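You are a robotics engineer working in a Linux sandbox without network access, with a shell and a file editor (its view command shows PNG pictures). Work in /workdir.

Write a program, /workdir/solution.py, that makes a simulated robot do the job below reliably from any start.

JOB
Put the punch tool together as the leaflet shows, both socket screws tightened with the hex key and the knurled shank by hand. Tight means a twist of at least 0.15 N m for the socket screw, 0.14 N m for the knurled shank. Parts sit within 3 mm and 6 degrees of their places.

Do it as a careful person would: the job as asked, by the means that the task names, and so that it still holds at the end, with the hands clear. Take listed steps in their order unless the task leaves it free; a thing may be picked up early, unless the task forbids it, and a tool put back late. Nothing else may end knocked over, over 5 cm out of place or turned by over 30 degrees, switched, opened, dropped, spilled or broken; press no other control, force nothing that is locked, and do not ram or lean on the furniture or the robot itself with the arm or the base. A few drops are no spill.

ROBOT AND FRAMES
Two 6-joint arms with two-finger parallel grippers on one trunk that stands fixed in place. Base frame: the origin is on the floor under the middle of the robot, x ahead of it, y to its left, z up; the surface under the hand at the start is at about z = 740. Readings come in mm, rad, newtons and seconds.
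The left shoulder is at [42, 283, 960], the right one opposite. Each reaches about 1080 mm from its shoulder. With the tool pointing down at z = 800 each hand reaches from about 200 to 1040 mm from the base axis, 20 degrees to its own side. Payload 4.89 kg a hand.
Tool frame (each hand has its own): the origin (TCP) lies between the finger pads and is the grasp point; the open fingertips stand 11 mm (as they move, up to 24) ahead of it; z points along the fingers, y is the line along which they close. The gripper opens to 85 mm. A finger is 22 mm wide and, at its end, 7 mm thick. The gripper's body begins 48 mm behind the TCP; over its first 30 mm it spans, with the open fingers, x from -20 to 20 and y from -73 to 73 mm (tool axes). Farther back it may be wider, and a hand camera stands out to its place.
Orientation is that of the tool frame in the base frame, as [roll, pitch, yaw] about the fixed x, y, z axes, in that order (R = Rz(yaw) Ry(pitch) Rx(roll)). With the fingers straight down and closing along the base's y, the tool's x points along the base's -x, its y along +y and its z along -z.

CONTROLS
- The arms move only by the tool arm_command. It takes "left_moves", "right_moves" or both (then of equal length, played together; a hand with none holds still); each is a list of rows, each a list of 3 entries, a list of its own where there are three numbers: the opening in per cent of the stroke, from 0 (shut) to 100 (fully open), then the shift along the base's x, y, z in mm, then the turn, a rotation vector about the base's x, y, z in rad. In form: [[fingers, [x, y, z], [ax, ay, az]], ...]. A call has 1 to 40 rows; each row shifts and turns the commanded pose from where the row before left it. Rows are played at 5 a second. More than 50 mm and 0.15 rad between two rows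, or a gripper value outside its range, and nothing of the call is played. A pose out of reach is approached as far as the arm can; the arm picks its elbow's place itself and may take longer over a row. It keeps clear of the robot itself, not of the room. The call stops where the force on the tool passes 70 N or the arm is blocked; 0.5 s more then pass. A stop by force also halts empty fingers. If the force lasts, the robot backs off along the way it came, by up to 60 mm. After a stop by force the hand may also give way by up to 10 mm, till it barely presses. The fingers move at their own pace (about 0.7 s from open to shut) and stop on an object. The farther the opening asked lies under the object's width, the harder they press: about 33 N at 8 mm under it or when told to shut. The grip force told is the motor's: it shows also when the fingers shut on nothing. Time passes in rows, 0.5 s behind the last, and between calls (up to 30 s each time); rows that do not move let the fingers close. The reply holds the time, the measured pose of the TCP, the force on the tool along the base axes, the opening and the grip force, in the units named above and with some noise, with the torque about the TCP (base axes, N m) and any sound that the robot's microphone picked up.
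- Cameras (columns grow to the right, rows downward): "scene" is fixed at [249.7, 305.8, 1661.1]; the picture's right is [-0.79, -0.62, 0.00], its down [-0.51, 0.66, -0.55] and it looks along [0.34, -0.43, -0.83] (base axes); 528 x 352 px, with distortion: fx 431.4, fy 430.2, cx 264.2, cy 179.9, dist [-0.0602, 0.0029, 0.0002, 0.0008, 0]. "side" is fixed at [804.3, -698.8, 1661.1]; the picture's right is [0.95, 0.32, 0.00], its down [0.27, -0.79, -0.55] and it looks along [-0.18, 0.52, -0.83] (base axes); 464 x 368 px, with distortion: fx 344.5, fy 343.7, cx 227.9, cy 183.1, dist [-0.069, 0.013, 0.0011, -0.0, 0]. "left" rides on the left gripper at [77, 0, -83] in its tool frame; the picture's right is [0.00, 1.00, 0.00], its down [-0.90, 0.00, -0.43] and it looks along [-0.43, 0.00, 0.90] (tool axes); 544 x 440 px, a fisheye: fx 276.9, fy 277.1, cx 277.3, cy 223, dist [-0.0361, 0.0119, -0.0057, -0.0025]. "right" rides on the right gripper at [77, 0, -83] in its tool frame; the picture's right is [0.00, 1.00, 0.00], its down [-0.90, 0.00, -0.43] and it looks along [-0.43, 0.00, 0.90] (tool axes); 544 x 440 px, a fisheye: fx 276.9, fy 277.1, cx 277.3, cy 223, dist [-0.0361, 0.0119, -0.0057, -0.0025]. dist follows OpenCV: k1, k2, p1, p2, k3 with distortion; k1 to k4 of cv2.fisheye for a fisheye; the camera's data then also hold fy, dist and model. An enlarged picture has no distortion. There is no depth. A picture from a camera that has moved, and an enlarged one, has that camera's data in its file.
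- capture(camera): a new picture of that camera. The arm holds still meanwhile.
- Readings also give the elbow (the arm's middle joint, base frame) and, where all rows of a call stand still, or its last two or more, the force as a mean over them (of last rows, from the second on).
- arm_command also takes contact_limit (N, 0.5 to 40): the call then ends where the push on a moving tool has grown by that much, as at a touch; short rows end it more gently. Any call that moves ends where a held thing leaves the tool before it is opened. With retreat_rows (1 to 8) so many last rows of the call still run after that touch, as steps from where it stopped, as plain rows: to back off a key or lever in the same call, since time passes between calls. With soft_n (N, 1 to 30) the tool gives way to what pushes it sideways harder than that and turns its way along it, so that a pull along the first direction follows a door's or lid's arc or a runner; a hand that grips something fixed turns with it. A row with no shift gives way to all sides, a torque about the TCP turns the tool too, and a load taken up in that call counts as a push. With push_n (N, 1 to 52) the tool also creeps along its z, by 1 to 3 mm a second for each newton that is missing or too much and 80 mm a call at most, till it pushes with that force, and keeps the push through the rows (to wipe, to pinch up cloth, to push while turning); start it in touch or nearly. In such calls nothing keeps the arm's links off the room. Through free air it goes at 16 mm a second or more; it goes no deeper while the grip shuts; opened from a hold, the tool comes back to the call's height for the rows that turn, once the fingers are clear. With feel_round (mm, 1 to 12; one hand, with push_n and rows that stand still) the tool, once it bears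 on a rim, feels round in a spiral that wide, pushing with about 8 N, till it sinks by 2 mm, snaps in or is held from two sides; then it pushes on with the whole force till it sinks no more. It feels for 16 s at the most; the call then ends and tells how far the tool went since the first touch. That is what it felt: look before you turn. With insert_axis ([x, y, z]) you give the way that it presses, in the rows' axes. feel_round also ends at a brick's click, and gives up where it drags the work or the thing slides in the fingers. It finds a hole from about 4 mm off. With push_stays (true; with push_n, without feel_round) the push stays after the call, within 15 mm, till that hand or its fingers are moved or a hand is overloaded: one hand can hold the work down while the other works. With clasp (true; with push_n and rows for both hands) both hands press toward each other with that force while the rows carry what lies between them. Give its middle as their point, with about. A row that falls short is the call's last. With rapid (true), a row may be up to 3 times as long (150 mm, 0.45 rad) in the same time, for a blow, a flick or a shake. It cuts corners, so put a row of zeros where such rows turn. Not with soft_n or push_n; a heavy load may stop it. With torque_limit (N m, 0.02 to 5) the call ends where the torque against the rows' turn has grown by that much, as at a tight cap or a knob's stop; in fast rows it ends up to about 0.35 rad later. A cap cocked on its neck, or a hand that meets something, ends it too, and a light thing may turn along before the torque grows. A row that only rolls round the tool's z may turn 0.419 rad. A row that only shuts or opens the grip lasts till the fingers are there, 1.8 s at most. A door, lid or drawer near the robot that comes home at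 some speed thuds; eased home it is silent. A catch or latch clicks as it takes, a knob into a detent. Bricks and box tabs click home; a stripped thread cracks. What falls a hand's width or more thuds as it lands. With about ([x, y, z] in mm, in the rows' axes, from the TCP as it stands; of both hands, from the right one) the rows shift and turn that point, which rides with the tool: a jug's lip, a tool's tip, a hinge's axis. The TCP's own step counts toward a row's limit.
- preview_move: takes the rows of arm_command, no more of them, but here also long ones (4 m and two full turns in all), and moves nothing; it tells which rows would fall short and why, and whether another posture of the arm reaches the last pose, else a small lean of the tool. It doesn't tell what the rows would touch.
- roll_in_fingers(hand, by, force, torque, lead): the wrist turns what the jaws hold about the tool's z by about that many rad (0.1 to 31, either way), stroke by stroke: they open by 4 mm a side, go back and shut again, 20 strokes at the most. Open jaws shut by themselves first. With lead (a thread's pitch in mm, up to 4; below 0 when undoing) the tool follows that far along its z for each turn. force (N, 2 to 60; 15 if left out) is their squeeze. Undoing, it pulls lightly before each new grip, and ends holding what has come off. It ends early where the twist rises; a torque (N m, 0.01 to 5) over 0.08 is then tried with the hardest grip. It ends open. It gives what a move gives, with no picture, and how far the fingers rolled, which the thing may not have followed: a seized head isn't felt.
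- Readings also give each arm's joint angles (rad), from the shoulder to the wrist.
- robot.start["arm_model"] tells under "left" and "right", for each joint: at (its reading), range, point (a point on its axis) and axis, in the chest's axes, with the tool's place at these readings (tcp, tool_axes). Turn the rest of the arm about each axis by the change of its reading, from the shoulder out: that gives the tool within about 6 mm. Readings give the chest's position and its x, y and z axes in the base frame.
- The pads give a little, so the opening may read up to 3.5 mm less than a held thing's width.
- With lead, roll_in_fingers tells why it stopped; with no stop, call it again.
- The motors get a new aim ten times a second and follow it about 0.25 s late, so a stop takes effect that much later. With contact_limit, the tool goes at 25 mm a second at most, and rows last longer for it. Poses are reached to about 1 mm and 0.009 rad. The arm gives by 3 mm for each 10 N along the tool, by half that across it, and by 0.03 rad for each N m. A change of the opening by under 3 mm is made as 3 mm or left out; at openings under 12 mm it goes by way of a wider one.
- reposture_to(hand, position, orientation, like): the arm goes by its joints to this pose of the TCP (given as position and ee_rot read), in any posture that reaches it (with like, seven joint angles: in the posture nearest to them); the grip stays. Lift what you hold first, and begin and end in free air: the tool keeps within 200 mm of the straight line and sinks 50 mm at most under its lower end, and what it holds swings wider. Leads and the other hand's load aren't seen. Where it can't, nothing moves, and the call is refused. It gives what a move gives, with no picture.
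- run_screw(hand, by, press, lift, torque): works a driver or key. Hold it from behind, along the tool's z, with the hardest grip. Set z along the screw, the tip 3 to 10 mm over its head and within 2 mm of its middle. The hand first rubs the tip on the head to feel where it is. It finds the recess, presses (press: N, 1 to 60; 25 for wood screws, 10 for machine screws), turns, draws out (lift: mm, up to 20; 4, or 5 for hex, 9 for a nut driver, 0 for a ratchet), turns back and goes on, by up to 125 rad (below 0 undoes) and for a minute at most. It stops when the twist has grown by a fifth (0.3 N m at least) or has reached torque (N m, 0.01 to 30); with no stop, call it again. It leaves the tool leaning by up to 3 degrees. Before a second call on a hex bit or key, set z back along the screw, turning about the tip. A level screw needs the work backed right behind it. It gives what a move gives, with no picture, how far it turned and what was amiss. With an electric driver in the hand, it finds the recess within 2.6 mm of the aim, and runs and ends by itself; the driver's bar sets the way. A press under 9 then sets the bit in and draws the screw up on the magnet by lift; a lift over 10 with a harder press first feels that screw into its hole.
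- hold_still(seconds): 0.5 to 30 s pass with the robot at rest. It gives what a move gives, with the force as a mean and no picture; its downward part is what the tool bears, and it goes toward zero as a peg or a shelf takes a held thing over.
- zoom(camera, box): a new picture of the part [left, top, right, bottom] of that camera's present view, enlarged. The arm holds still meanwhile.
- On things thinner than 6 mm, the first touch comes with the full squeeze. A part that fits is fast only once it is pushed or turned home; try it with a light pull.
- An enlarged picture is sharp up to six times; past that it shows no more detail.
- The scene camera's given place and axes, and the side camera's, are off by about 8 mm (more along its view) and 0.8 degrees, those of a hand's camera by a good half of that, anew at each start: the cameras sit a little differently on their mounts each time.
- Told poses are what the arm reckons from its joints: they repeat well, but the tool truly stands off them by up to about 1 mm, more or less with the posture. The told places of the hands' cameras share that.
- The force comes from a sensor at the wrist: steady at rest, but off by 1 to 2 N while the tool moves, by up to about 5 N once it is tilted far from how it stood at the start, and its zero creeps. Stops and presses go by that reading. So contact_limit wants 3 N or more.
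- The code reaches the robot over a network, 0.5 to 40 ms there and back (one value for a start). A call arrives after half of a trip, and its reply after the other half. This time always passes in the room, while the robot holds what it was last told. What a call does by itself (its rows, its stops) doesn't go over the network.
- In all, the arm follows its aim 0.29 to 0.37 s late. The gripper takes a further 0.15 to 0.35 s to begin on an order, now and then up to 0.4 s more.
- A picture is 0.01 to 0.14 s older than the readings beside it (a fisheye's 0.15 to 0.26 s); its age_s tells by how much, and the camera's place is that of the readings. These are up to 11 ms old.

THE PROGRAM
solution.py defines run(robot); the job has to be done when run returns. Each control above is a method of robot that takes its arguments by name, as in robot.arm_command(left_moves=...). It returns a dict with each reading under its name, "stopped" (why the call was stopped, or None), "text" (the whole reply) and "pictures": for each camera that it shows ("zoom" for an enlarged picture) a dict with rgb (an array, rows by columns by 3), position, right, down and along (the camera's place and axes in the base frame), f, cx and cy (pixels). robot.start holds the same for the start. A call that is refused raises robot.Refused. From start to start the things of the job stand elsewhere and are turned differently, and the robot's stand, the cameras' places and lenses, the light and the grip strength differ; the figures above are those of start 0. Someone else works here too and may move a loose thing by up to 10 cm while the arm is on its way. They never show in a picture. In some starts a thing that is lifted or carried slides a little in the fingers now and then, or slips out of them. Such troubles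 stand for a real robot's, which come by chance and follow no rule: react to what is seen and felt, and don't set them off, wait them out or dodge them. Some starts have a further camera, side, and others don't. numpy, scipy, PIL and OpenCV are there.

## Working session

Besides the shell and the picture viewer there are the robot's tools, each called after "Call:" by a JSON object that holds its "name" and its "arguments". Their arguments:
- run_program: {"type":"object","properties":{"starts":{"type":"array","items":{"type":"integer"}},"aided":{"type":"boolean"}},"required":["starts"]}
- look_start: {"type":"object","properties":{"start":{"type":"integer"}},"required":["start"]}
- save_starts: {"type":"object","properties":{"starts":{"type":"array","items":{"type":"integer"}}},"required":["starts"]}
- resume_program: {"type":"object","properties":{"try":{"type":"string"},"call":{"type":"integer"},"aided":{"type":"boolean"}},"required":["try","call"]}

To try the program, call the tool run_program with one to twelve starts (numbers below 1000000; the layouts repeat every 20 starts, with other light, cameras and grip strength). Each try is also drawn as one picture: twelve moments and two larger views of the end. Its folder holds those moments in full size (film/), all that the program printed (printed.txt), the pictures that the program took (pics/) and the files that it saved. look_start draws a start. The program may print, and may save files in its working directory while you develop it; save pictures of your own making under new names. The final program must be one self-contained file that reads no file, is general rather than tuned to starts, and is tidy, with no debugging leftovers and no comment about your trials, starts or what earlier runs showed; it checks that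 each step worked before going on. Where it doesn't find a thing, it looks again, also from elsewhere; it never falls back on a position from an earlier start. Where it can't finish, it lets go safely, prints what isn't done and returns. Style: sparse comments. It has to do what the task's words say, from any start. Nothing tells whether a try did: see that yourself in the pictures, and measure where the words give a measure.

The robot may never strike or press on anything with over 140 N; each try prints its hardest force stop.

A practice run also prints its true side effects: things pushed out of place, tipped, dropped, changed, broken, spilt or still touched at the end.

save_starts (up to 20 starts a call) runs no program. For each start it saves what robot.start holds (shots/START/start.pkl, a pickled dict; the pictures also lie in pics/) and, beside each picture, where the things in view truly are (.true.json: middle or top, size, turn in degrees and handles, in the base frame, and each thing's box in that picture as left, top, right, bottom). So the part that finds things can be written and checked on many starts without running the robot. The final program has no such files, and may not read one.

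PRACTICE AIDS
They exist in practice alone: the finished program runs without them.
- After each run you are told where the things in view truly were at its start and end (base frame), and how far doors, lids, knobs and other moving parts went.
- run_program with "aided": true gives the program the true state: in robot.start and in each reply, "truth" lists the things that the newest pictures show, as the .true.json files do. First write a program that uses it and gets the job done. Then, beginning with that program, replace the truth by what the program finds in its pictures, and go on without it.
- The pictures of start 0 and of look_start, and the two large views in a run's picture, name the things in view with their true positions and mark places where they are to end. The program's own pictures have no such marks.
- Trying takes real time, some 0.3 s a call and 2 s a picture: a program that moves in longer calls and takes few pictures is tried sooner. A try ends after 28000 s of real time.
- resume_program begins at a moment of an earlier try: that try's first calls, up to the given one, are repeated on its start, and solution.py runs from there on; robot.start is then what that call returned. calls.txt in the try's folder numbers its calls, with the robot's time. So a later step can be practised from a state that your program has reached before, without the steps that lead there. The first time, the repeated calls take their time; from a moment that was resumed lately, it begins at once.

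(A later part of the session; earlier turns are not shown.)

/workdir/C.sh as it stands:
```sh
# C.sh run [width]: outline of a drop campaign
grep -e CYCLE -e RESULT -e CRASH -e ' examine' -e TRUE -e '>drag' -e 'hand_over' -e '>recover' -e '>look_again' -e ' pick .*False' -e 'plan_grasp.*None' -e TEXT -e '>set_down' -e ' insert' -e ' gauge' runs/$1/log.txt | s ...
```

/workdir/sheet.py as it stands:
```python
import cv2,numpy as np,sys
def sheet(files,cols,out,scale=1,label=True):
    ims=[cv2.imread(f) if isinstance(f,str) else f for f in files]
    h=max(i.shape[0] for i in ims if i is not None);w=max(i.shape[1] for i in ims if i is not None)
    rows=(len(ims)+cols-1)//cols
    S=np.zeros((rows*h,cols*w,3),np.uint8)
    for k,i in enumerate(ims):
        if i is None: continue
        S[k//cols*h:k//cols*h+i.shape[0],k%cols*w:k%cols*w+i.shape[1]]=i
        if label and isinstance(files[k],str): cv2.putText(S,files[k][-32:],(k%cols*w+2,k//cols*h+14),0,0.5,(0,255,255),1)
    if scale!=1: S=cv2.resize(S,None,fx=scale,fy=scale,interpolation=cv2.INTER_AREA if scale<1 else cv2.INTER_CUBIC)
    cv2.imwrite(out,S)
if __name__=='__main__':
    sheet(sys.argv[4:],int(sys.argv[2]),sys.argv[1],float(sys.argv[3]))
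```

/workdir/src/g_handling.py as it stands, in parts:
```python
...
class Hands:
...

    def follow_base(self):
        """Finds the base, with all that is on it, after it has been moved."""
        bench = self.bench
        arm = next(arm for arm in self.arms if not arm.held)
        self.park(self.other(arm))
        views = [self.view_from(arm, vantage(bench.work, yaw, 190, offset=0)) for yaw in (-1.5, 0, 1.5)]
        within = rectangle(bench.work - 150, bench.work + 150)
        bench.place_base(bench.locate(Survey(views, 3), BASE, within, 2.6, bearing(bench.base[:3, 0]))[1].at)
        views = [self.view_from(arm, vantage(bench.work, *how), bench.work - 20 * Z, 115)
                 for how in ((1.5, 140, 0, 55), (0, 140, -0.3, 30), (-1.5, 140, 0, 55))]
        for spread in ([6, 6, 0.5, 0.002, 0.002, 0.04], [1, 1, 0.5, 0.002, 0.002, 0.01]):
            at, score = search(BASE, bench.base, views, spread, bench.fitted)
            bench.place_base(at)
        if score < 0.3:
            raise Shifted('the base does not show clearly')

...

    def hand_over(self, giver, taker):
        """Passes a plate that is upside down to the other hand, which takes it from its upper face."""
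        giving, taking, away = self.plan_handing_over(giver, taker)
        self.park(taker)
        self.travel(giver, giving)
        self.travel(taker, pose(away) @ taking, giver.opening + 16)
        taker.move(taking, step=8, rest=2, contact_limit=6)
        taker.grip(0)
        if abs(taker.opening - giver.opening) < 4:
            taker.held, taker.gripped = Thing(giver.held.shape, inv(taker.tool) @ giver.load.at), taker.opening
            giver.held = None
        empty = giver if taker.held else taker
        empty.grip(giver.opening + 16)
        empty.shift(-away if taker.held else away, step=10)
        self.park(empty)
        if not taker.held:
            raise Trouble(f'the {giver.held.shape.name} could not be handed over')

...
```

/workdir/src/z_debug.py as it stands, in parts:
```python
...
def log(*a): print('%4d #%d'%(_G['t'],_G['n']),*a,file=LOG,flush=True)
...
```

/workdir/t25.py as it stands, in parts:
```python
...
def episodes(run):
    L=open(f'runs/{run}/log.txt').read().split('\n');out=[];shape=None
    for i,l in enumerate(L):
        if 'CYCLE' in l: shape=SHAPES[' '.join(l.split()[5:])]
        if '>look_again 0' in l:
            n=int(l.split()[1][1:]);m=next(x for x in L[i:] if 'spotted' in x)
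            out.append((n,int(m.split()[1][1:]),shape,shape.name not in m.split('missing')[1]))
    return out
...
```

Call:
{"name": "run_program", "arguments": {"starts": [160,161,162,163,164,166,168,169,172,176,178,179], "aided": true}}

```text
start 160: the program ran to its end; ended at 1670 s after 665 calls; force stops 0; side effects: none; picture: runs/030_start160/film.png
truly, at the start (base frame, mm): stripper plate middle [845.0, 180.0, 749.0], turned 64.0 degrees; punch bar middle [701.0, -428.0, 766.0], turned -87.0 degrees; head plate middle [762.0, -430.0, 769.0], turned -90.0 degrees; guide pillar middle [715.0, 190.0, 809.0], turned -90.0 degrees; dowel pin middle [665.0, 190.0, 773.0], turned -90.0 degrees; die button middle [461.0, -83.0, 752.0], turned 170.0 degrees; die spring middle [400.0, -407.0, 760.0], turned 86.0 degrees; guide bush middle [758.0, -243.0, 752.0], turned -33.0 degrees; round punch middle [750.0, -9.0, 765.0], turned -61.0 degrees; guide pillar middle [715.0, 140.0, 809.0], turned -90.0 degrees; dowel pin middle [665.0, 140.0, 773.0], turned -90.0 degrees; die button middle [586.0, -328.0, 752.0], turned -8.0 degrees; die spring middle [733.0, -176.0, 760.0], turned -19.0 degrees; guide bush middle [512.0, -475.0, 752.0], turned 11.0 degrees; round punch middle [714.0, -75.0, 765.0], turned 80.0 degrees; socket screw middle [672.0, -8.0, 752.0], turned -69.0 degrees
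truly, at the end (base frame, mm): stripper plate middle [841.0, 70.0, 750.0], turned 52.0 degrees; punch bar middle [701.0, -428.0, 766.0], turned -87.0 degrees; head plate middle [762.0, -430.0, 769.0], turned -90.0 degrees; guide pillar middle [715.0, 190.0, 809.0], turned -90.0 degrees; dowel pin middle [628.0, -102.0, 773.0], turned -139.0 degrees; die button middle [600.0, -198.0, 766.0], turned 129.0 degrees; die spring middle [400.0, -407.0, 760.0], turned 86.0 degrees; guide bush middle [758.0, -243.0, 752.0], turned -33.0 degrees; round punch middle [750.0, -9.0, 765.0], turned -61.0 degrees; guide pillar middle [715.0, 140.0, 809.0], turned -90.0 degrees; dowel pin middle [628.0, -198.0, 774.0], turned -122.0 degrees; die button middle [600.0, -102.0, 766.0], turned -172.0 degrees; die spring middle [733.0, -176.0, 760.0], turned -19.0 degrees; guide bush middle [512.0, -475.0, 752.0], turned 11.0 degrees; round punch middle [714.0, -75.0, 765.0], turned 80.0 degrees; socket screw middle [672.0, -8.0, 752.0], turned -69.0 degrees
Trying again: the base is not where it was.
Trying again: the die button slipped out of the fingers.
Trying again: the die button slipped out of the fingers.
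Trying again: the stripper plate slipped out of the fingers.
Stopped: no stripper plate could be found and taken. Not done: stripper plate, socket screw, socket screw, guide pillar, guide pillar, die spring, die spring, guide bush, guide bush, punch bar, round punch, round punch, head plate, knurled shank.

start 161: the program ran to its end; ended at 1333 s after 519 calls; force stops 0; side effects: none; picture: runs/030_start161/film.png
truly, at the start (base frame, mm): stripper plate middle [462.0, 169.0, 749.0], turned 39.0 degrees; punch bar middle [707.0, -332.0, 766.0], turned -89.0 degrees; head plate middle [762.0, -330.0, 769.0], turned -90.0 degrees; guide pillar middle [715.0, 290.0, 809.0], turned -90.0 degrees; dowel pin middle [665.0, 290.0, 773.0], turned -90.0 degrees; die button middle [629.0, -358.0, 752.0], turned 168.0 degrees; die spring middle [513.0, -3.0, 760.0], turned 127.0 degrees; guide bush middle [727.0, -484.0, 752.0], turned -55.0 degrees; round punch middle [779.0, 180.0, 765.0], turned 102.0 degrees; guide pillar middle [715.0, 240.0, 809.0], turned -90.0 degrees; dowel pin middle [665.0, 240.0, 773.0], turned -90.0 degrees; die button middle [750.0, -133.0, 752.0], turned -142.0 degrees; die spring middle [575.0, -215.0, 760.0], turned -53.0 degrees; guide bush middle [476.0, -264.0, 752.0], turned 63.0 degrees; round punch middle [733.0, 23.0, 765.0], turned 10.0 degrees; socket screw middle [665.0, 190.0, 771.0], turned -90.0 degrees
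truly, at the end (base frame, mm): stripper plate middle [462.0, 169.0, 749.0], turned 39.0 degrees; punch bar middle [707.0, -332.0, 766.0], turned -89.0 degrees; head plate middle [787.0, -315.0, 764.0], turned -109.0 degrees; guide pillar middle [715.0, 290.0, 809.0], turned -90.0 degrees; dowel pin middle [628.0, -98.0, 773.0], turned -121.0 degrees; die button middle [629.0, -358.0, 752.0], turned 168.0 degrees; die spring middle [513.0, -3.0, 760.0], turned 127.0 degrees; guide bush middle [727.0, -484.0, 752.0], turned -55.0 degrees; round punch middle [779.0, 180.0, 765.0], turned 102.0 degrees; guide pillar middle [715.0, 240.0, 809.0], turned -90.0 degrees; dowel pin middle [636.0, -82.0, 772.0], turned -168.0 degrees; die button middle [750.0, -133.0, 752.0], turned -142.0 degrees; die spring middle [575.0, -215.0, 760.0], turned -53.0 degrees; guide bush middle [476.0, -264.0, 752.0], turned 63.0 degrees; round punch middle [733.0, 23.0, 765.0], turned 10.0 degrees; socket screw middle [665.0, 190.0, 771.0], turned -90.0 degrees
Trying again: the dowel pin slipped out of the fingers.
Stopped: no dowel pin could be found and taken. Not done: dowel pin, die button, die button, stripper plate, socket screw, socket screw, guide pillar, guide pillar, die spring, die spring, guide bush, guide bush, punch bar, round punch, round punch, head plate, knurled shank.

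start 162: the program ran to its end; ended at 2580 s after 1092 calls; force stops 0; side effects: none; picture: runs/030_start162/film.png
truly, at the start (base frame, mm): stripper plate middle [441.0, 2.0, 749.0], turned 149.0 degrees; punch bar middle [698.0, -430.0, 766.0], turned -90.0 degrees; head plate middle [753.0, -431.0, 769.0], turned -87.0 degrees; guide pillar middle [715.0, 190.0, 809.0], turned -90.0 degrees; dowel pin middle [665.0, 190.0, 773.0], turned -90.0 degrees; die button middle [595.0, -312.0, 752.0], turned 54.0 degrees; die spring middle [754.0, -145.0, 760.0], turned -45.0 degrees; guide bush middle [435.0, -414.0, 752.0], turned -83.0 degrees; round punch middle [798.0, 58.0, 765.0], turned 42.0 degrees; guide pillar middle [715.0, 140.0, 809.0], turned -90.0 degrees; dowel pin middle [665.0, 140.0, 773.0], turned -90.0 degrees; die button middle [561.0, -433.0, 752.0], turned 85.0 degrees; die spring middle [702.0, -197.0, 760.0], turned -47.0 degrees; guide bush middle [465.0, -178.0, 752.0], turned 18.0 degrees; round punch middle [798.0, -46.0, 765.0], turned 146.0 degrees; socket screw middle [670.0, 7.0, 757.0], turned -125.0 degrees
truly, at the end (base frame, mm): stripper plate middle [613.0, -151.0, 777.0], turned -90.0 degrees; punch bar middle [698.0, -430.0, 766.0], turned -90.0 degrees; head plate middle [753.0, -431.0, 769.0], turned -87.0 degrees; guide pillar middle [715.0, 190.0, 809.0], turned -90.0 degrees; dowel pin middle [628.0, -198.0, 773.0], turned -120.0 degrees; die button middle [600.0, -102.0, 766.0], turned 53.0 degrees; die spring middle [754.0, -145.0, 760.0], turned -45.0 degrees; guide bush middle [435.0, -414.0, 752.0], turned -83.0 degrees; round punch middle [798.0, 58.0, 765.0], turned 42.0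 degrees; guide pillar middle [715.0, 140.0, 809.0], turned -90.0 degrees; dowel pin middle [628.0, -102.0, 773.0], turned -121.0 degrees; die button middle [600.0, -199.0, 766.0], turned 115.0 degrees; die spring middle [702.0, -197.0, 760.0], turned -47.0 degrees; guide bush middle [465.0, -178.0, 752.0], turned 18.0 degrees; round punch middle [798.0, -46.0, 765.0], turned 146.0 degrees; socket screw middle [628.0, -132.0, 785.0], turned 104.0 degrees
Trying again: the die button slipped out of the fingers.
Trying again: the hex key slipped out of the fingers.
Stopped: the socket screws do not get tight. Not done: socket screw, guide pillar, guide pillar, die spring, die spring, guide bush, guide bush, punch bar, round punch, round punch, head plate, knurled shank.

start 163: the program ran to its end; ended at 2019 s after 948 calls; force stops 0; side effects: none; picture: runs/030_start163/film.png
truly, at the start (base frame, mm): stripper plate middle [485.0, -54.0, 749.0], turned 118.0 degrees; punch bar middle [702.0, -381.0, 766.0], turned -87.0 degrees; head plate middle [762.0, -380.0, 769.0], turned -90.0 degrees; guide pillar middle [715.0, 240.0, 809.0], turned -90.0 degrees; dowel pin middle [665.0, 240.0, 773.0], turned -90.0 degrees; die button middle [507.0, -399.0, 752.0], turned -174.0 degrees; die spring middle [441.0, -321.0, 760.0], turned -25.0 degrees; guide bush middle [416.0, -432.0, 752.0], turned 86.0 degrees; round punch middle [750.0, 158.0, 765.0], turned -117.0 degrees; guide pillar middle [715.0, 190.0, 809.0], turned -90.0 degrees; dowel pin middle [665.0, 190.0, 773.0], turned -90.0 degrees; die button middle [419.0, -206.0, 752.0], turned -101.0 degrees; die spring middle [751.0, -138.0, 760.0], turned 77.0 degrees; guide bush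 middle [595.0, -510.0, 752.0], turned 140.0 degrees; round punch middle [732.0, 24.0, 765.0], turned -170.0 degrees; socket screw middle [717.0, 91.0, 772.0], turned -138.0 degrees
truly, at the end (base frame, mm): stripper plate middle [613.0, -100.0, 777.0], turned -90.0 degrees; punch bar middle [600.0, -101.0, 819.0], turned 89.0 degrees; head plate middle [600.0, -100.0, 843.0], turned 89.0 degrees; guide pillar middle [601.0, -18.0, 800.0], turned 26.0 degrees; dowel pin middle [628.0, -52.0, 773.0], turned -108.0 degrees; die button middle [600.0, -52.0, 766.0], turned 142.0 degrees; die spring middle [599.0, -182.0, 788.0], turned 6.0 degrees; guide bush middle [601.0, -18.0, 821.0], turned 113.0 degrees; round punch middle [599.0, -148.0, 808.0], turned -146.0 degrees; guide pillar middle [599.0, -182.0, 800.0], turned 163.0 degrees; dowel pin middle [628.0, -148.0, 773.0], turned -120.0 degrees; die button middle [601.0, -149.0, 766.0], turned -75.0 degrees; die spring middle [601.0, -18.0, 788.0], turned 142.0 degrees; guide bush middle [598.0, -182.0, 821.0], turned 167.0 degrees; round punch middle [601.0, -52.0, 808.0], turned -102.0 degrees; socket screw middle [628.0, -82.0, 777.0], turned -76.0 degrees
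Trying again: the base is not where it was.
Trying again: the die button slipped out of the fingers.
Trying again: the socket screw slipped out of the fingers.
Trying again: the guide pillar slipped out of the fingers.
Trying again: the die spring slipped out of the fingers.
Trying again: the head plate slipped out of the fingers.
The punch tool is put together.

start 164: the program ran to its end; ended at 2002 s after 967 calls; force stops 0; side effects: none; picture: runs/030_start164/film.png
truly, at the start (base frame, mm): stripper plate middle [449.0, 129.0, 749.0], turned -83.0 degrees; punch bar middle [648.0, -280.0, 766.0], turned -90.0 degrees; head plate middle [712.0, -280.0, 769.0], turned -90.0 degrees; guide pillar middle [665.0, 340.0, 809.0], turned -90.0 degrees; dowel pin middle [615.0, 340.0, 773.0], turned -90.0 degrees; die button middle [750.0, 88.0, 752.0], turned 140.0 degrees; die spring middle [739.0, -39.0, 760.0], turned -138.0 degrees; guide bush middle [390.0, -304.0, 752.0], turned -163.0 degrees; round punch middle [774.0, 225.0, 765.0], turned 125.0 degrees; guide pillar middle [665.0, 290.0, 809.0], turned -90.0 degrees; dowel pin middle [615.0, 290.0, 773.0], turned -90.0 degrees; die button middle [381.0, 23.0, 752.0], turned -28.0 degrees; die spring middle [564.0, -313.0, 760.0], turned -130.0 degrees; guide bush middle [680.0, -105.0, 752.0], turned 150.0 degrees; round punch middle [764.0, 130.0, 765.0], turned 42.0 degrees; socket screw middle [744.0, 211.0, 745.0], turned -2.0 degrees
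truly, at the end (base frame, mm): stripper plate middle [563.0, 0.0, 777.0], turned -90.0 degrees; punch bar middle [550.0, -1.0, 819.0], turned 89.0 degrees; head plate middle [550.0, 0.0, 842.0], turned 89.0 degrees; guide pillar middle [549.0, -82.0, 800.0], turned 168.0 degrees; dowel pin middle [578.0, 48.0, 773.0], turned -120.0 degrees; die button middle [551.0, 48.0, 766.0], turned 66.0 degrees; die spring middle [551.0, 82.0, 788.0], turned -143.0 degrees; guide bush middle [552.0, 82.0, 821.0], turned -128.0 degrees; round punch middle [551.0, 48.0, 808.0], turned 79.0 degrees; guide pillar middle [551.0, 82.0, 800.0], turned -122.0 degrees; dowel pin middle [578.0, -48.0, 773.0], turned -121.0 degrees; die button middle [550.0, -48.0, 766.0], turned 8.0 degrees; die spring middle [549.0, -82.0, 788.0], turned -82.0 degrees; guide bush middle [548.0, -82.0, 821.0], turned 177.0 degrees; round punch middle [549.0, -48.0, 808.0], turned -12.0 degrees; socket screw middle [578.0, 18.0, 777.0], turned 119.0 degrees
Trying again: the socket screw slipped out of the fingers.
Trying again: the base is not where it was.
Trying again: the die spring slipped out of the fingers.
Trying again: the die spring slipped out of the fingers.
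Trying again: the guide bush slipped out of the fingers.
Trying again: the guide bush slipped out of the fingers.
Trying again: the round punch slipped out of the fingers.
Trying again: the knurled shank slipped out of the fingers.
The punch tool is put together.

start 166: the program ran to its end; ended at 314 s after 143 calls; force stops 0; side effects: none; picture: runs/030_start166/film.png
truly, at the start (base frame, mm): stripper plate middle [468.0, -74.0, 749.0], turned 125.0 degrees; punch bar middle [707.0, -432.0, 766.0], turned -94.0 degrees; head plate middle [762.0, -430.0, 769.0], turned -90.0 degrees; guide pillar middle [715.0, 190.0, 809.0], turned -90.0 degrees; dowel pin middle [665.0, 190.0, 773.0], turned -90.0 degrees; die button middle [512.0, -206.0, 752.0], turned -35.0 degrees; die spring middle [767.0, -78.0, 760.0], turned 50.0 degrees; guide bush middle [481.0, -327.0, 752.0], turned -137.0 degrees; round punch middle [761.0, 45.0, 765.0], turned -115.0 degrees; guide pillar middle [715.0, 140.0, 809.0], turned -90.0 degrees; dowel pin middle [665.0, 140.0, 773.0], turned -90.0 degrees; die button middle [813.0, -223.0, 752.0], turned -166.0 degrees; die spring middle [703.0, -208.0, 760.0], turned -13.0 degrees; guide bush middle [527.0, -520.0, 752.0], turned -38.0 degrees; round punch middle [830.0, 29.0, 765.0], turned -41.0 degrees; socket screw middle [665.0, 90.0, 771.0], turned -90.0 degrees
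truly, at the end (base frame, mm): stripper plate middle [468.0, -74.0, 749.0], turned 125.0 degrees; punch bar middle [707.0, -432.0, 766.0], turned -94.0 degrees; head plate middle [762.0, -430.0, 769.0], turned -90.0 degrees; guide pillar middle [715.0, 190.0, 809.0], turned -90.0 degrees; dowel pin middle [665.0, 190.0, 773.0], turned -90.0 degrees; die button middle [512.0, -206.0, 752.0], turned -35.0 degrees; die spring middle [767.0, -78.0, 760.0], turned 50.0 degrees; guide bush middle [481.0, -327.0, 752.0], turned -137.0 degrees; round punch middle [761.0, 45.0, 765.0], turned -115.0 degrees; guide pillar middle [715.0, 140.0, 809.0], turned -90.0 degrees; dowel pin middle [506.0, 84.0, 759.0], turned 42.0 degrees; die button middle [813.0, -223.0, 752.0], turned -166.0 degrees; die spring middle [703.0, -208.0, 760.0], turned -13.0 degrees; guide bush middle [527.0, -520.0, 752.0], turned -38.0 degrees; round punch middle [830.0, 29.0, 765.0], turned -41.0 degrees; socket screw middle [665.0, 90.0, 771.0], turned -90.0 degrees
Trying again: the base is not where it was.
Trying again: the left arm finds no way to [ 550.  450. 1060.].
Trying again: the base is not where it was.
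Trying again: the left arm finds no way to [ 550.  450. 1060.].
Trying again: the base is not where it was.
Trying again: the left arm finds no way to [ 550.  450. 1060.].
Trying again: the base is not where it was.
Trying again: the left arm finds no way to [ 550.  450. 1060.].
Trying again: the base is not where it was.
Stopped: the dowel pin does not sit in its place. Not done: dowel pin, dowel pin, die button, die button, stripper plate, socket screw, socket screw, guide pillar, guide pillar, die spring, die spring, guide bush, guide bush, punch bar, round punch, round punch, head plate, knurled shank.

start 168: the program ran to its end; ended at 997 s after 397 calls; force stops 2, the hardest at 70 N; side effects: none; picture: runs/030_start168/film.png
truly, at the start (base frame, mm): stripper plate middle [681.0, -90.0, 749.0], turned -107.0 degrees; punch bar middle [648.0, -280.0, 766.0], turned -90.0 degrees; head plate middle [699.0, -280.0, 769.0], turned -92.0 degrees; guide pillar middle [665.0, 340.0, 809.0], turned -90.0 degrees; dowel pin middle [615.0, 340.0, 773.0], turned -90.0 degrees; die button middle [715.0, 14.0, 752.0], turned 136.0 degrees; die spring middle [472.0, -350.0, 760.0], turned 94.0 degrees; guide bush middle [397.0, 3.0, 752.0], turned -176.0 degrees; round punch middle [760.0, 266.0, 765.0], turned 138.0 degrees; guide pillar middle [665.0, 290.0, 809.0], turned -90.0 degrees; dowel pin middle [615.0, 290.0, 773.0], turned -90.0 degrees; die button middle [545.0, 145.0, 752.0], turned 158.0 degrees; die spring middle [561.0, -291.0, 760.0], turned -92.0 degrees; guide bush middle [783.0, -262.0, 752.0], turned 51.0 degrees; round punch middle [748.0, 220.0, 765.0], turned -74.0 degrees; socket screw middle [705.0, 267.0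, 745.0], turned 115.0 degrees
truly, at the end (base frame, mm): stripper plate middle [677.0, -106.0, 748.0], turned -95.0 degrees; punch bar middle [646.0, -280.0, 766.0], turned -89.0 degrees; head plate middle [695.0, -294.0, 769.0], turned -93.0 degrees; guide pillar middle [665.0, 340.0, 809.0], turned -90.0 degrees; dowel pin middle [578.0, -48.0, 773.0], turned -122.0 degrees; die button middle [715.0, 14.0, 752.0], turned 136.0 degrees; die spring middle [472.0, -350.0, 760.0], turned 94.0 degrees; guide bush middle [397.0, 3.0, 752.0], turned -176.0 degrees; round punch middle [760.0, 266.0, 765.0], turned 138.0 degrees; guide pillar middle [665.0, 290.0, 809.0], turned -90.0 degrees; dowel pin middle [590.0, 27.0, 772.0], turned -176.0 degrees; die button middle [545.0, 145.0, 752.0], turned 158.0 degrees; die spring middle [561.0, -291.0, 760.0], turned -92.0 degrees; guide bush middle [783.0, -262.0, 752.0], turned 51.0 degrees; round punch middle [748.0, 220.0, 765.0], turned -74.0 degrees; socket screw middle [700.0, 175.0, 745.0], turned -149.0 degrees
Trying again: the dowel pin slipped out of the fingers.
Stopped: no dowel pin could be found and taken. Not done: dowel pin, die button, die button, stripper plate, socket screw, socket screw, guide pillar, guide pillar, die spring, die spring, guide bush, guide bush, punch bar, round punch, round punch, head plate, knurled shank.

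start 169: the program ran to its end; ended at 2120 s after 990 calls; force stops 0; side effects: none; picture: runs/030_start169/film.png
truly, at the start (base frame, mm): stripper plate middle [446.0, 93.0, 749.0], turned -164.0 degrees; punch bar middle [698.0, -380.0, 766.0], turned -90.0 degrees; head plate middle [752.0, -382.0, 769.0], turned -86.0 degrees; guide pillar middle [715.0, 240.0, 809.0], turned -90.0 degrees; dowel pin middle [665.0, 240.0, 773.0], turned -90.0 degrees; die button middle [745.0, -153.0, 752.0], turned 127.0 degrees; die spring middle [563.0, -335.0, 760.0], turned 144.0 degrees; guide bush middle [534.0, -264.0, 752.0], turned -158.0 degrees; round punch middle [756.0, 161.0, 765.0], turned 114.0 degrees; guide pillar middle [715.0, 190.0, 809.0], turned -90.0 degrees; dowel pin middle [665.0, 190.0, 773.0], turned -90.0 degrees; die button middle [774.0, -34.0, 752.0], turned -95.0 degrees; die spring middle [818.0, -178.0, 760.0], turned 134.0 degrees; guide bush middle [483.0, -482.0, 752.0], turned 16.0 degrees; round punch middle [795.0, 8.0, 765.0], turned 143.0 degrees; socket screw middle [665.0, 140.0, 771.0], turned -90.0 degrees
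truly, at the end (base frame, mm): stripper plate middle [613.0, -101.0, 777.0], turned -90.0 degrees; punch bar middle [600.0, -100.0, 819.0], turned -91.0 degrees; head plate middle [600.0, -101.0, 843.0], turned 90.0 degrees; guide pillar middle [599.0, -183.0, 800.0], turned -124.0 degrees; dowel pin middle [628.0, -53.0, 773.0], turned -119.0 degrees; die button middle [601.0, -148.0, 766.0], turned 157.0 degrees; die spring middle [599.0, -183.0, 788.0], turned 176.0 degrees; guide bush middle [600.0, -18.0, 821.0], turned -39.0 degrees; round punch middle [600.0, -53.0, 808.0], turned 89.0 degrees; guide pillar middle [600.0, -18.0, 800.0], turned 167.0 degrees; dowel pin middle [628.0, -149.0, 773.0], turned -123.0 degrees; die button middle [600.0, -52.0, 766.0], turned -173.0 degrees; die spring middle [600.0, -19.0, 788.0], turned 163.0 degrees; guide bush middle [599.0, -183.0, 821.0], turned 44.0 degrees; round punch middle [600.0, -148.0, 808.0], turned 104.0 degrees; socket screw middle [628.0, -118.0, 777.0], turned -152.0 degrees
Trying again: the die button slipped out of the fingers.
Trying again: the hex key slipped out of the fingers.
Trying again: the guide pillar slipped out of the fingers.
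Trying again: the base is not where it was.
Trying again: the guide bush slipped out of the fingers.
Trying again: the punch bar slipped out of the fingers.
Trying again: the round punch slipped out of the fingers.
Trying again: the head plate slipped out of the fingers.
Trying again: the knurled shank slipped out of the fingers.
The punch tool is put together.

start 172: the program ran to its end; ended at 2845 s after 1267 calls; force stops 0; side effects: pt pillar1 was dropped, not set down; pt spring1 was dropped, not set down; pt shank was dropped, not set down; pt head was dropped, not set down; picture: runs/030_start172/film.png
truly, at the start (base frame, mm): stripper plate middle [521.0, -119.0, 749.0], turned -89.0 degrees; punch bar middle [698.0, -430.0, 766.0], turned -90.0 degrees; head plate middle [762.0, -430.0, 769.0], turned -90.0 degrees; guide pillar middle [715.0, 190.0, 809.0], turned -90.0 degrees; dowel pin middle [665.0, 190.0, 773.0], turned -90.0 degrees; die button middle [444.0, -219.0, 752.0], turned -157.0 degrees; die spring middle [764.0, -171.0, 760.0], turned -128.0 degrees; guide bush middle [640.0, -559.0, 752.0], turned 14.0 degrees; round punch middle [781.0, 93.0, 765.0], turned -65.0 degrees; guide pillar middle [715.0, 140.0, 809.0], turned -90.0 degrees; dowel pin middle [665.0, 140.0, 773.0], turned -90.0 degrees; die button middle [732.0, -229.0, 752.0], turned 6.0 degrees; die spring middle [433.0, -77.0, 760.0], turned -87.0 degrees; guide bush middle [421.0, -423.0, 752.0], turned -179.0 degrees; round punch middle [792.0, 45.0, 765.0], turned 63.0 degrees; socket screw middle [665.0, 90.0, 771.0], turned -90.0 degrees
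truly, at the end (base frame, mm): stripper plate middle [613.0, -150.0, 777.0], turned -90.0 degrees; punch bar middle [600.0, -151.0, 819.0], turned 89.0 degrees; head plate middle [601.0, -151.0, 842.0], turned 90.0 degrees; guide pillar middle [600.0, -232.0, 800.0], turned -180.0 degrees; dowel pin middle [628.0, -198.0, 773.0], turned -120.0 degrees; die button middle [601.0, -103.0, 766.0], turned -112.0 degrees; die spring middle [599.0, -232.0, 788.0], turned -99.0 degrees; guide bush middle [601.0, -68.0, 821.0], turned 43.0 degrees; round punch middle [601.0, -102.0, 808.0], turned -108.0 degrees; guide pillar middle [601.0, -68.0, 800.0], turned 29.0 degrees; dowel pin middle [628.0, -102.0, 773.0], turned 87.0 degrees; die button middle [601.0, -198.0, 766.0], turned 7.0 degrees; die spring middle [601.0, -68.0, 788.0], turned 51.0 degrees; guide bush middle [599.0, -232.0, 821.0], turned -150.0 degrees; round punch middle [600.0, -198.0, 808.0], turned 14.0 degrees; socket screw middle [628.0, -168.0, 777.0], turned -152.0 degrees
Trying again: the dowel pin slipped out of the fingers.
Trying again: the dowel pin slipped out of the fingers.
Trying again: the die button slipped out of the fingers.
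Trying again: the die button slipped out of the fingers.
Trying again: the stripper plate slipped out of the fingers.
Trying again: the hex key slipped out of the fingers.
Trying again: the base is not where it was.
Trying again: the left arm finds no way to [ 550.  450. 1060.].
Trying again: the base is not where it was.
Trying again: the guide pillar slipped out of the fingers.
Trying again: the die spring slipped out of the fingers.
Trying again: the die spring slipped out of the fingers.
Trying again: the head plate slipped out of the fingers.
Trying again: the knurled shank slipped out of the fingers.
The punch tool is put together.

start 176: the program ran to its end; ended at 1960 s after 909 calls; force stops 0; side effects: none; picture: runs/030_start176/film.png
truly, at the start (base frame, mm): stripper plate middle [442.0, 119.0, 749.0], turned 71.0 degrees; punch bar middle [698.0, -330.0, 766.0], turned -90.0 degrees; head plate middle [752.0, -333.0, 769.0], turned -91.0 degrees; guide pillar middle [715.0, 290.0, 809.0], turned -90.0 degrees; dowel pin middle [665.0, 290.0, 773.0], turned -90.0 degrees; die button middle [482.0, -132.0, 752.0], turned -4.0 degrees; die spring middle [635.0, -414.0, 760.0], turned 54.0 degrees; guide bush middle [482.0, 17.0, 752.0], turned -63.0 degrees; round punch middle [742.0, 175.0, 765.0], turned 69.0 degrees; guide pillar middle [715.0, 240.0, 809.0], turned -90.0 degrees; dowel pin middle [665.0, 240.0, 773.0], turned -90.0 degrees; die button middle [688.0, -23.0, 752.0], turned 121.0 degrees; die spring middle [443.0, -424.0, 760.0], turned -174.0 degrees; guide bush middle [619.0, -357.0, 752.0], turned 95.0 degrees; round punch middle [736.0, 40.0, 765.0], turned -71.0 degrees; socket screw middle [621.0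, 170.0, 745.0], turned 12.0 degrees
truly, at the end (base frame, mm): stripper plate middle [613.0, -50.0, 777.0], turned -90.0 degrees; punch bar middle [601.0, -51.0, 819.0], turned -91.0 degrees; head plate middle [600.0, -51.0, 843.0], turned -91.0 degrees; guide pillar middle [602.0, 31.0, 800.0], turned -125.0 degrees; dowel pin middle [628.0, -2.0, 773.0], turned -23.0 degrees; die button middle [600.0, -2.0, 766.0], turned -172.0 degrees; die spring middle [601.0, 31.0, 788.0], turned 86.0 degrees; guide bush middle [598.0, -133.0, 821.0], turned -95.0 degrees; round punch middle [601.0, -3.0, 808.0], turned -6.0 degrees; guide pillar middle [599.0, -133.0, 800.0], turned 167.0 degrees; die button middle [601.0, -98.0, 766.0], turned 145.0 degrees; die spring middle [600.0, -133.0, 788.0], turned -138.0 degrees; guide bush middle [602.0, 31.0, 821.0], turned 125.0 degrees; round punch middle [599.0, -99.0, 808.0], turned -117.0 degrees; socket screw middle [628.0, -32.0, 777.0], turned 134.0 degrees; socket screw middle [628.0, -68.0, 777.0], turned 115.0 degrees
Trying again: the dowel pin slipped out of the fingers.
Trying again: the die button slipped out of the fingers.
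Trying again: the stripper plate slipped out of the fingers.
Trying again: the base is not where it was.
Trying again: the hex key slipped out of the fingers.
The punch tool is put together.

start 178: the program ran to its end; ended at 2095 s after 955 calls; force stops 0; side effects: none; picture: runs/030_start178/film.png
truly, at the start (base frame, mm): stripper plate middle [458.0, -185.0, 749.0], turned -83.0 degrees; punch bar middle [648.0, -430.0, 766.0], turned -90.0 degrees; head plate middle [701.0, -427.0, 769.0], turned -89.0 degrees; guide pillar middle [665.0, 190.0, 809.0], turned -90.0 degrees; dowel pin middle [615.0, 190.0, 773.0], turned -90.0 degrees; die button middle [361.0, -139.0, 752.0], turned -16.0 degrees; die spring middle [320.0, -360.0, 760.0], turned 134.0 degrees; guide bush middle [577.0, -369.0, 752.0], turned -121.0 degrees; round punch middle [704.0, -1.0, 765.0], turned 129.0 degrees; guide pillar middle [665.0, 140.0, 809.0], turned -90.0 degrees; dowel pin middle [615.0, 140.0, 773.0], turned -90.0 degrees; die button middle [517.0, -477.0, 752.0], turned 116.0 degrees; die spring middle [746.0, -143.0, 760.0], turned -163.0 degrees; guide bush middle [550.0, -302.0, 752.0], turned -114.0 degrees; round punch middle [718.0, -35.0, 765.0], turned -118.0 degrees; socket screw middle [615.0, 90.0, 771.0], turned -90.0 degrees
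truly, at the end (base frame, mm): stripper plate middle [563.0, -149.0, 777.0], turned -90.0 degrees; punch bar middle [551.0, -150.0, 819.0], turned 89.0 degrees; head plate middle [551.0, -150.0, 842.0], turned 90.0 degrees; guide pillar middle [550.0, -232.0, 800.0], turned 162.0 degrees; dowel pin middle [578.0, -101.0, 773.0], turned -120.0 degrees; die button middle [551.0, -198.0, 767.0], turned 6.0 degrees; die spring middle [550.0, -232.0, 788.0], turned 100.0 degrees; guide bush middle [552.0, -68.0, 821.0], turned -129.0 degrees; round punch middle [551.0, -102.0, 808.0], turned 135.0 degrees; guide pillar middle [551.0, -68.0, 800.0], turned 33.0 degrees; dowel pin middle [578.0, -197.0, 773.0], turned -120.0 degrees; die button middle [550.0, -102.0, 766.0], turned 143.0 degrees; die spring middle [551.0, -68.0, 788.0], turned -128.0 degrees; guide bush middle [549.0, -231.0, 821.0], turned -126.0 degrees; round punch middle [550.0, -198.0, 808.0], turned -149.0 degrees; socket screw middle [578.0, -168.0, 777.0], turned -136.0 degrees
Trying again: the die button slipped out of the fingers.
Trying again: the stripper plate slipped out of the fingers.
Trying again: the hex key slipped out of the fingers.
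Trying again: the guide pillar slipped out of the fingers.
Trying again: the base is not where it was.
Trying again: the die spring slipped out of the fingers.
Trying again: the guide bush slipped out of the fingers.
Trying again: the punch bar slipped out of the fingers.
Trying again: the round punch slipped out of the fingers.
The punch tool is put together.

start 179: the program ran to its end; ended at 1081 s after 416 calls; force stops 0; side effects: none; picture: runs/030_start179/film.png
truly, at the start (base frame, mm): stripper plate middle [480.0, 41.0, 749.0], turned 115.0 degrees; punch bar middle [698.0, -330.0, 766.0], turned -90.0 degrees; head plate middle [762.0, -330.0, 769.0], turned -90.0 degrees; guide pillar middle [715.0, 290.0, 809.0], turned -90.0 degrees; dowel pin middle [665.0, 290.0, 773.0], turned -90.0 degrees; die button middle [697.0, -34.0, 752.0], turned 141.0 degrees; die spring middle [602.0, 139.0, 760.0], turned -8.0 degrees; guide bush middle [696.0, -476.0, 752.0], turned 161.0 degrees; round punch middle [784.0, 174.0, 765.0], turned -47.0 degrees; guide pillar middle [715.0, 240.0, 809.0], turned -90.0 degrees; dowel pin middle [665.0, 240.0, 773.0], turned -90.0 degrees; die button middle [622.0, -254.0, 752.0], turned 130.0 degrees; die spring middle [579.0, -347.0, 760.0], turned 117.0 degrees; guide bush middle [770.0, -128.0, 752.0], turned -83.0 degrees; round punch middle [697.0, 66.0, 746.0], turned 16.0 degrees; socket screw middle [632.0, 198.0, 745.0], turned 165.0 degrees
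truly, at the end (base frame, mm): stripper plate middle [522.0, 131.0, 748.0], turned 147.0 degrees; punch bar middle [698.0, -330.0, 766.0], turned -90.0 degrees; head plate middle [762.0, -330.0, 769.0], turned -90.0 degrees; guide pillar middle [715.0, 290.0, 809.0], turned -90.0 degrees; dowel pin middle [628.0, -98.0, 773.0], turned -104.0 degrees; die button middle [697.0, -34.0, 752.0], turned 141.0 degrees; die spring middle [602.0, 139.0, 760.0], turned -8.0 degrees; guide bush middle [696.0, -476.0, 752.0], turned 161.0 degrees; round punch middle [784.0, 174.0, 765.0], turned -47.0 degrees; guide pillar middle [715.0, 240.0, 809.0], turned -90.0 degrees; dowel pin middle [643.0, 10.0, 772.0], turned 180.0 degrees; die button middle [622.0, -254.0, 752.0], turned 130.0 degrees; die spring middle [579.0, -347.0, 760.0], turned 117.0 degrees; guide bush middle [770.0, -128.0, 752.0], turned -83.0 degrees; round punch middle [697.0, 66.0, 746.0], turned 16.0 degrees; socket screw middle [632.0, 198.0, 745.0], turned 165.0 degrees
Trying again: the dowel pin slipped out of the fingers.
Stopped: no dowel pin could be found and taken. Not done: dowel pin, die button, die button, stripper plate, socket screw, socket screw, guide pillar, guide pillar, die spring, die spring, guide bush, guide bush, punch bar, round punch, round punch, head plate, knurled shank.
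```

```bash
cd /workdir && cat > I.sh <<'E'
# I.sh run [from] [width]: outline of an injected run from call 'from'
grep -e INJECT -e CRASH -e ' guess' -e TRUE -e '>drag' -e 'hand_over' -e '>recover' -e '>look_again' -e ' pick ' -e 'plan_grasp.*None' -e 'force' -e '>set_down' -e ' insert' -e 'follow_base' runs/$1/log.txt | sed "s/  */ /g; s/\[ /[/g; s/ \]/]/g; s/^ *[0-9]* //; s/'//g; s/ plate//g; s/punch bar/bar/g; s/hex key/key/g; s/dowel pin/dowel/; s/\(pick [a-z]*\) .* =/\1 =/; s/\(z\[[^]]*\]\)/\1/" | awk -v f=${2:-0} '{n=substr($1,2)+0; if(n>=f)print}' | cut -c1-${3:-130}
E
sh I.sh 030_start168 80 | head -60
```

```text
#101 guess <dowel [614.4 336.5 753.5] z[0.002 0.043 0.999]> True 0.64
#101 TRUE [615.3 339.3 773.8] [([615.0, 340.0, 773.0], 0), ([590.0, 27.0, 772.0], 90)]
#107 pick left = True
#112 . l arm_ 5 {contact_limit: 4} [578. -47.3 815.] F [1. -0.4 -0.6] Tz 0.01 op 7.9 q0.0 stopped in row 3 (left hand): the force 
#113 . l arm_ 4 {contact_limit: 8} [578.1 -47.2 814.] F [1.8 -0.8 -3.2] Tz 0.02 op 7.9 q0.0 stopped in row 3 (left hand): the forc
#119 insert left [578.4 -48.8 754.] z[0. 0. 1.] 14 = 9.40
#123 . l arm_ 6 {contact_limit: 5} [578.1 -48.5 824.9] F [0.2 -0.2 -0.4] Tz 0.02 op 0.0 q0.5 stopped in row 5 (left hand): the for
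#134 guess <dowel [694.6 -184.5 757.5] z[-0.125 -0.985 0.116]> True 0.39 0.42 0.37 0.29
#134 TRUE [690.3 -202.4 763.5] [([578.0, -48.0, 773.0], 3), ([590.0, 27.0, 772.0], 90)]
#134 plan_grasp right <dowel [691.8 -183.5 761.7] z[-0.076 -0.993 0.094]> = None
#134 >drag right <dowel [691.8 -183.5 761.7] z[-0.076 -0.993 0.094]>
#137 . r arm_ 5 {contact_limit: 4} [691.3 -218.8 791.7] F [-0.2 -0.9 0.9] Tz 0.01 op 0.0 q0.1 stopped in row 5 (right hand): the f
#139 >look_again 0
#152 guess <dowel [715.8 -338.4 753.1] z[0.017 -0.009 1.]> False 0.23 0.44 0.36 0.22
#152 TRUE [715.1 -345.3 769.6] [([578.0, -48.0, 773.0], 3), ([590.0, 27.0, 772.0], 90)]
#152 >look_again 1
#189 guess <dowel [690.4 -178.3 762.6] z[-0.03 -1. -0.008]> True 0.51
#189 TRUE [689.1 -198. 763.4] [([578.0, -48.0, 773.0], 3), ([590.0, 27.0, 772.0], 90)]
#189 plan_grasp right <dowel [689.6 -179. 763.5] z[-0.027 -1. -0.007]> = None
#189 >drag right <dowel [689.6 -179. 763.5] z[-0.027 -1. -0.007]>
#189 >look_again 0
#201 guess <dowel [689.8 -178.8 761.7] z[-0.018 -0.995 0.102]> True 0.40 0.41 0.40 0.32
#201 TRUE [687.9 -197. 766.] [([578.0, -48.0, 773.0], 3), ([590.0, 27.0, 772.0], 90)]
#206 . r arm_ 1 [688.6 -191.9 791.7] F [-1.3 -0.3 3.] Tz 0.01 op 0.0 q0.3 stopped in row 1 (right hand): the force on the tool pas
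#208 pick right = False
#208 >look_again 0
#222 guess <dowel [690. -193. 762.1] z[-0.045 -0.995 0.09]> True 0.54
#222 TRUE [688.8 -212.1 762.6] [([578.0, -48.0, 773.0], 3), ([590.0, 27.0, 772.0], 90)]
#222 plan_grasp right <dowel [689.8 -193.1 762.6] z[-0.05 -0.999 -0.]> = None
#222 >drag right <dowel [689.8 -193.1 762.6] z[-0.05 -0.999 -0.]>
#222 >look_again 0
#234 guess <dowel [689.7 -193. 762.5] z[-0.037 -0.997 0.064]> True 0.53
#234 TRUE [688.2 -211.9 763.4] [([578.0, -48.0, 773.0], 3), ([590.0, 27.0, 772.0], 90)]
#234 plan_grasp right <dowel [689.1 -193. 763.5] z[-0.048 -0.999 -0.007]> = None
#234 >drag right <dowel [689.1 -193. 763.5] z[-0.048 -0.999 -0.007]>
#234 >look_again 0
#247 guess <dowel [672.8 -26.3 755.3] z[0.957 -0.29 0.006]> True 0.33 0.41 0.41 0.29
#247 TRUE [709.5 -29.4 760.] [([578.0, -48.0, 773.0], 3), ([590.0, 27.0, 772.0], 90)]
#255 pick right = False
#255 >look_again 0
#269 guess <dowel [663.5 -27.5 754.3] z[-0.132 -0.987 0.095]> False 0.29 0.29 0.30 0.27
#269 TRUE [661.3 -46.4 759.5] [([578.0, -48.0, 773.0], 3), ([590.0, 27.0, 772.0], 90)]
#269 >look_again 1
#306 guess <dowel [663.6 -26.3 753.8] z[-0.155 -0.988 -0.]> True 0.32 0.32 0.37 0.29
#306 TRUE [661.7 -45.6 757.8] [([578.0, -48.0, 773.0], 3), ([590.0, 27.0, 772.0], 90)]
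#306 plan_grasp right <dowel [664.9 -26.9 756.8] z[-0.17 -0.984 0.052]> = None
#306 >drag right <dowel [664.9 -26.9 756.8] z[-0.17 -0.984 0.052]>
#311 >look_again 0
#326 guess <dowel [659.3 -26.6 742.3] z[-0.15 -0.986 0.077]> True 0.36 0.36 0.36 0.29
#326 TRUE [656.3 -45.5 747.7] [([578.0, -48.0, 773.0], 3), ([590.0, 27.0, 772.0], 90)]
#331 . r arm_ 1 [651.3 -38.7 771.9] F [-1.4 -1.3 4.1] Tz -0.06 op 0.0 q0.6 stopped in row 1 (right hand): the force on the tool pa
#333 pick right = False
#333 >look_again 0
#347 guess <dowel [659. -43. 743.3] z[-0.079 -0.997 0.025]> True 0.38 0.44 0.43 0.29
#347 TRUE [677. -66.3 744.2] [([578.0, -48.0, 773.0], 3), ([590.0, 27.0, 772.0], 90)]
#347 plan_grasp right <dowel [663.9 -55. 751.9] z[0.692 -0.597 -0.406]> = None
#347 >drag right <dowel [663.9 -55. 751.9] z[0.692 -0.597 -0.406]>
#347 >look_again 0
#359 guess <dowel [659.2 -43.4 742.8] z[-0.082 -0.994 0.073]> True 0.38 0.47 0.46 0.29
#359 TRUE [679. -63.6 743.2] [([578.0, -48.0, 773.0], 3), ([590.0, 27.0, 772.0], 90)]
```

```bash
cd /workdir && R=runs/030_start168; python3 sheet.py /tmp/s.png 2 0.6 $R/o0134_ex* $R/o0189_ex* $R/o0247_ex* $R/o0326_ex* $R/o0347_ex* $R/o0152_ex*; sh I.sh 030_start161 60 110 | grep -v ' \. ' | head -50;  sh I.sh 030_start179 40 110 | grep -v ' \. \|TRUE\|look_again\|plan_grasp' | head -40
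```

```text
#66 >look_again 0
#80 guess <dowel [663.3 287.9 753.6] z[0.041 0.014 0.999]> True 0.63
#80 TRUE [665.5 289.7 773.3] [([665.0, 290.0, 773.0], 0), ([636.0, -82.0, 772.0], 90)]
#86 pick left = True
#98 insert left [628.6 -98.1 754.] z[0. 0. 1.] 14 = 6.53
#112 guess <dowel [775.9 -231.9 763.6] z[-0.154 -0.973 0.172]> True 0.41 0.49 0.49 0.32
#112 TRUE [774. -249.1 765.4] [([628.0, -98.0, 773.0], 2), ([636.0, -82.0, 772.0], 90)]
#112 plan_grasp right <dowel [774. -268.1 765.3] z[-0. 1. 0.003]> = None
#112 >drag right <dowel [774. -268.1 765.3] z[-0. 1. 0.003]>
#117 >look_again 0
#130 guess <dowel [776.1 -228.4 762.2] z[-0.026 -0.998 0.063]> True 0.44 0.35 0.44 0.33
#130 TRUE [775.9 -247.3 765.9] [([628.0, -98.0, 773.0], 2), ([636.0, -82.0, 772.0], 90)]
#130 plan_grasp right <dowel [776.1 -228.3 766.] z[-0.014 -1. -0.005]> = None
#130 >drag right <dowel [776.1 -228.3 766.] z[-0.014 -1. -0.005]>
#135 >look_again 0
#148 guess <dowel [780.5 -229.1 762.] z[-0.066 -0.994 0.092]> True 0.46 0.47 0.46 0.32
#148 TRUE [780.1 -248. 764.2] [([628.0, -98.0, 773.0], 2), ([636.0, -82.0, 772.0], 90)]
#148 plan_grasp right <dowel [781.1 -229. 764.3] z[-0.053 -0.999 -0.003]> = None
#148 >drag right <dowel [781.1 -229. 764.3] z[-0.053 -0.999 -0.003]>
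#153 >look_again 0
#167 guess <dowel [737.2 -383. 764.1] z[-0.328 -0.941 -0.088]> True 0.36 0.36 0.39 0.31
#167 TRUE [732.8 -393.5 769.] [([628.0, -98.0, 773.0], 2), ([636.0, -82.0, 772.0], 90)]
#167 plan_grasp right <dowel [739.3 -375.8 767.1] z[-0.342 -0.934 0.1]> = None
#167 >drag right <dowel [739.3 -375.8 767.1] z[-0.342 -0.934 0.1]>
#172 >look_again 0
#185 guess <dowel [781.7 -319.9 750.] z[0.022 -0.005 1.]> False 0.26 0.33 0.28 0.22
#185 TRUE [781.3 -314.6 769.] [([628.0, -98.0, 773.0], 2), ([636.0, -82.0, 772.0], 90)]
#185 >look_again 1
#222 guess <dowel [647.4 112.9 751.7] z[0.009 -0.001 1.]> False 0.15 0.33 0.46 0.18
#222 TRUE [654.3 112.4 769.3] [([628.0, -98.0, 773.0], 2), ([636.0, -82.0, 772.0], 90)]
#222 >look_again 2
#259 guess <dowel [684.1 -255.1 753.8] z[0.97 0.126 0.21]> False 0.21 0.54 0.41 0.30
#259 TRUE [695.7 -253.5 756.3] [([628.0, -98.0, 773.0], 2), ([636.0, -82.0, 772.0], 90)]
#259 >look_again 3
#296 guess <dowel [695.4 109.7 753.4] z[-0.843 -0.469 0.263]> False 0.42 0.42 0.42 0.59
#296 TRUE [680.6 101.8 757.1] [([665.0, 190.0, 771.0], 0)]
#296 >look_again 4
#333 guess <dowel [466.5 -137.9 743.9] z[0.693 -0.721 0.032]> False 0.25 0.53 0.50 0.33
#333 TRUE [480. -151.4 747.6] [([628.0, -98.0, 773.0], 2), ([636.0, -82.0, 772.0], 90)]
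#333 >look_again 5
#370 guess <dowel [464.9 -137.8 753.4] z[0.602 -0.789 -0.125]> True 0.41 0.45 0.41 0.36
#370 TRUE [477.7 -153.2 756.3] [([628.0, -98.0, 773.0], 2), ([636.0, -82.0, 772.0], 90)]
#377 pick right = False
#377 >look_again 0
#416 guess <dowel [461.7 -140.6 753.4] z[0.64 -0.756 -0.135]> True 0.42 0.41 0.43 0.37
#416 TRUE [475.4 -154.8 756.3] [([628.0, -98.0, 773.0], 2), ([636.0, -82.0, 772.0], 90)]
#423 pick right = False
#423 >look_again 0
#462 guess <dowel [485.2 -169.1 750.4] z[-0.621 0.742 0.252]> True 0.37 0.36 0.36 0.32
#462 TRUE [472. -157.7 757.7] [([628.0, -98.0, 773.0], 2), ([636.0, -82.0, 772.0], 90)]
#51 guess <dowel [662.8 236. 754.3] z[0.049 0.041 0.998]> True 0.60
#57 pick left = True
#58 INJECT drop dowel 6 14 [637.8 -15.8 863.2]
#59 >recover the dowel slipped out of the fingers
#74 guess <dowel [663.8 286.4 753.8] z[0.028 0.019 0.999]> True 0.67
#80 pick left = True
#92 insert left [628.3 -99.8 754.] z[0. 0. 1.] 14 = 6.24
#104 guess <dowel [476.5 107.4 751.3] z[-0.721 -0.627 0.295]> True 0.25 0.55 0.44 0.35
#104 >drag left <dowel [490.7 71.4 757.5] z[-0.413 0.91 -0.038]>
#123 guess <dowel [493.3 190. 752.] z[0.744 -0.668 0.025]> True 0.39 0.42 0.42 0.31
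#130 pick left = False
#144 guess <dowel [524.7 169.3 752.8] z[-0.747 0.663 -0.052]> True 0.38 0.39 0.39 0.32
#152 pick left = False
#167 guess <dowel [520.2 168.4 752.7] z[-0.799 0.594 -0.091]> True 0.42 0.42 0.42 0.32
#174 pick left = False
#189 guess <dowel [518.3 165.6 739.7] z[-0.801 0.595 -0.067]> True 0.36 0.37 0.37 0.30
#197 pick left = False
#210 guess <dowel [518.4 165.8 740.3] z[-0.798 0.598 -0.08]> True 0.36 0.38 0.37 0.29
#218 pick left = False
#232 guess <dowel [488.9 126. 746.9] z[-0.806 0.591 -0.025]> False 0.29 0.36 0.35 0.33
#269 guess <dowel [489.8 126.6 750.5] z[-0.804 0.59 -0.081]> True 0.45 0.46 0.46 0.34
#276 pick left = False
#291 guess <dowel [516.3 161.9 755.3] z[-0.795 0.604 -0.05]> True 0.40 0.43 0.40 0.33
#301 pick left = False
#316 guess <dowel [470.6 157.1 753.6] z[0.541 0.773 -0.333]> True 0.30 0.40 0.40 0.26
#323 pick left = False
#336 guess <dowel [489.3 124.3 746.3] z[-0.829 0.556 -0.055]> True 0.32 0.32 0.33 0.26
#344 pick left = False
#358 guess <dowel [514.3 160.7 755.8] z[-0.822 0.565 -0.066]> True 0.41 0.40 0.40 0.32
#365 pick left = False
#380 guess <dowel [519.4 165.8 750.9] z[-0.835 0.551 -0.01]> True 0.37 0.38 0.38 0.28
#387 pick left = False
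#402 guess <dowel [520.2 164.8 750.3] z[-0.825 0.559 0.084]> True 0.40 0.40 0.40 0.34
#409 pick left = False
```

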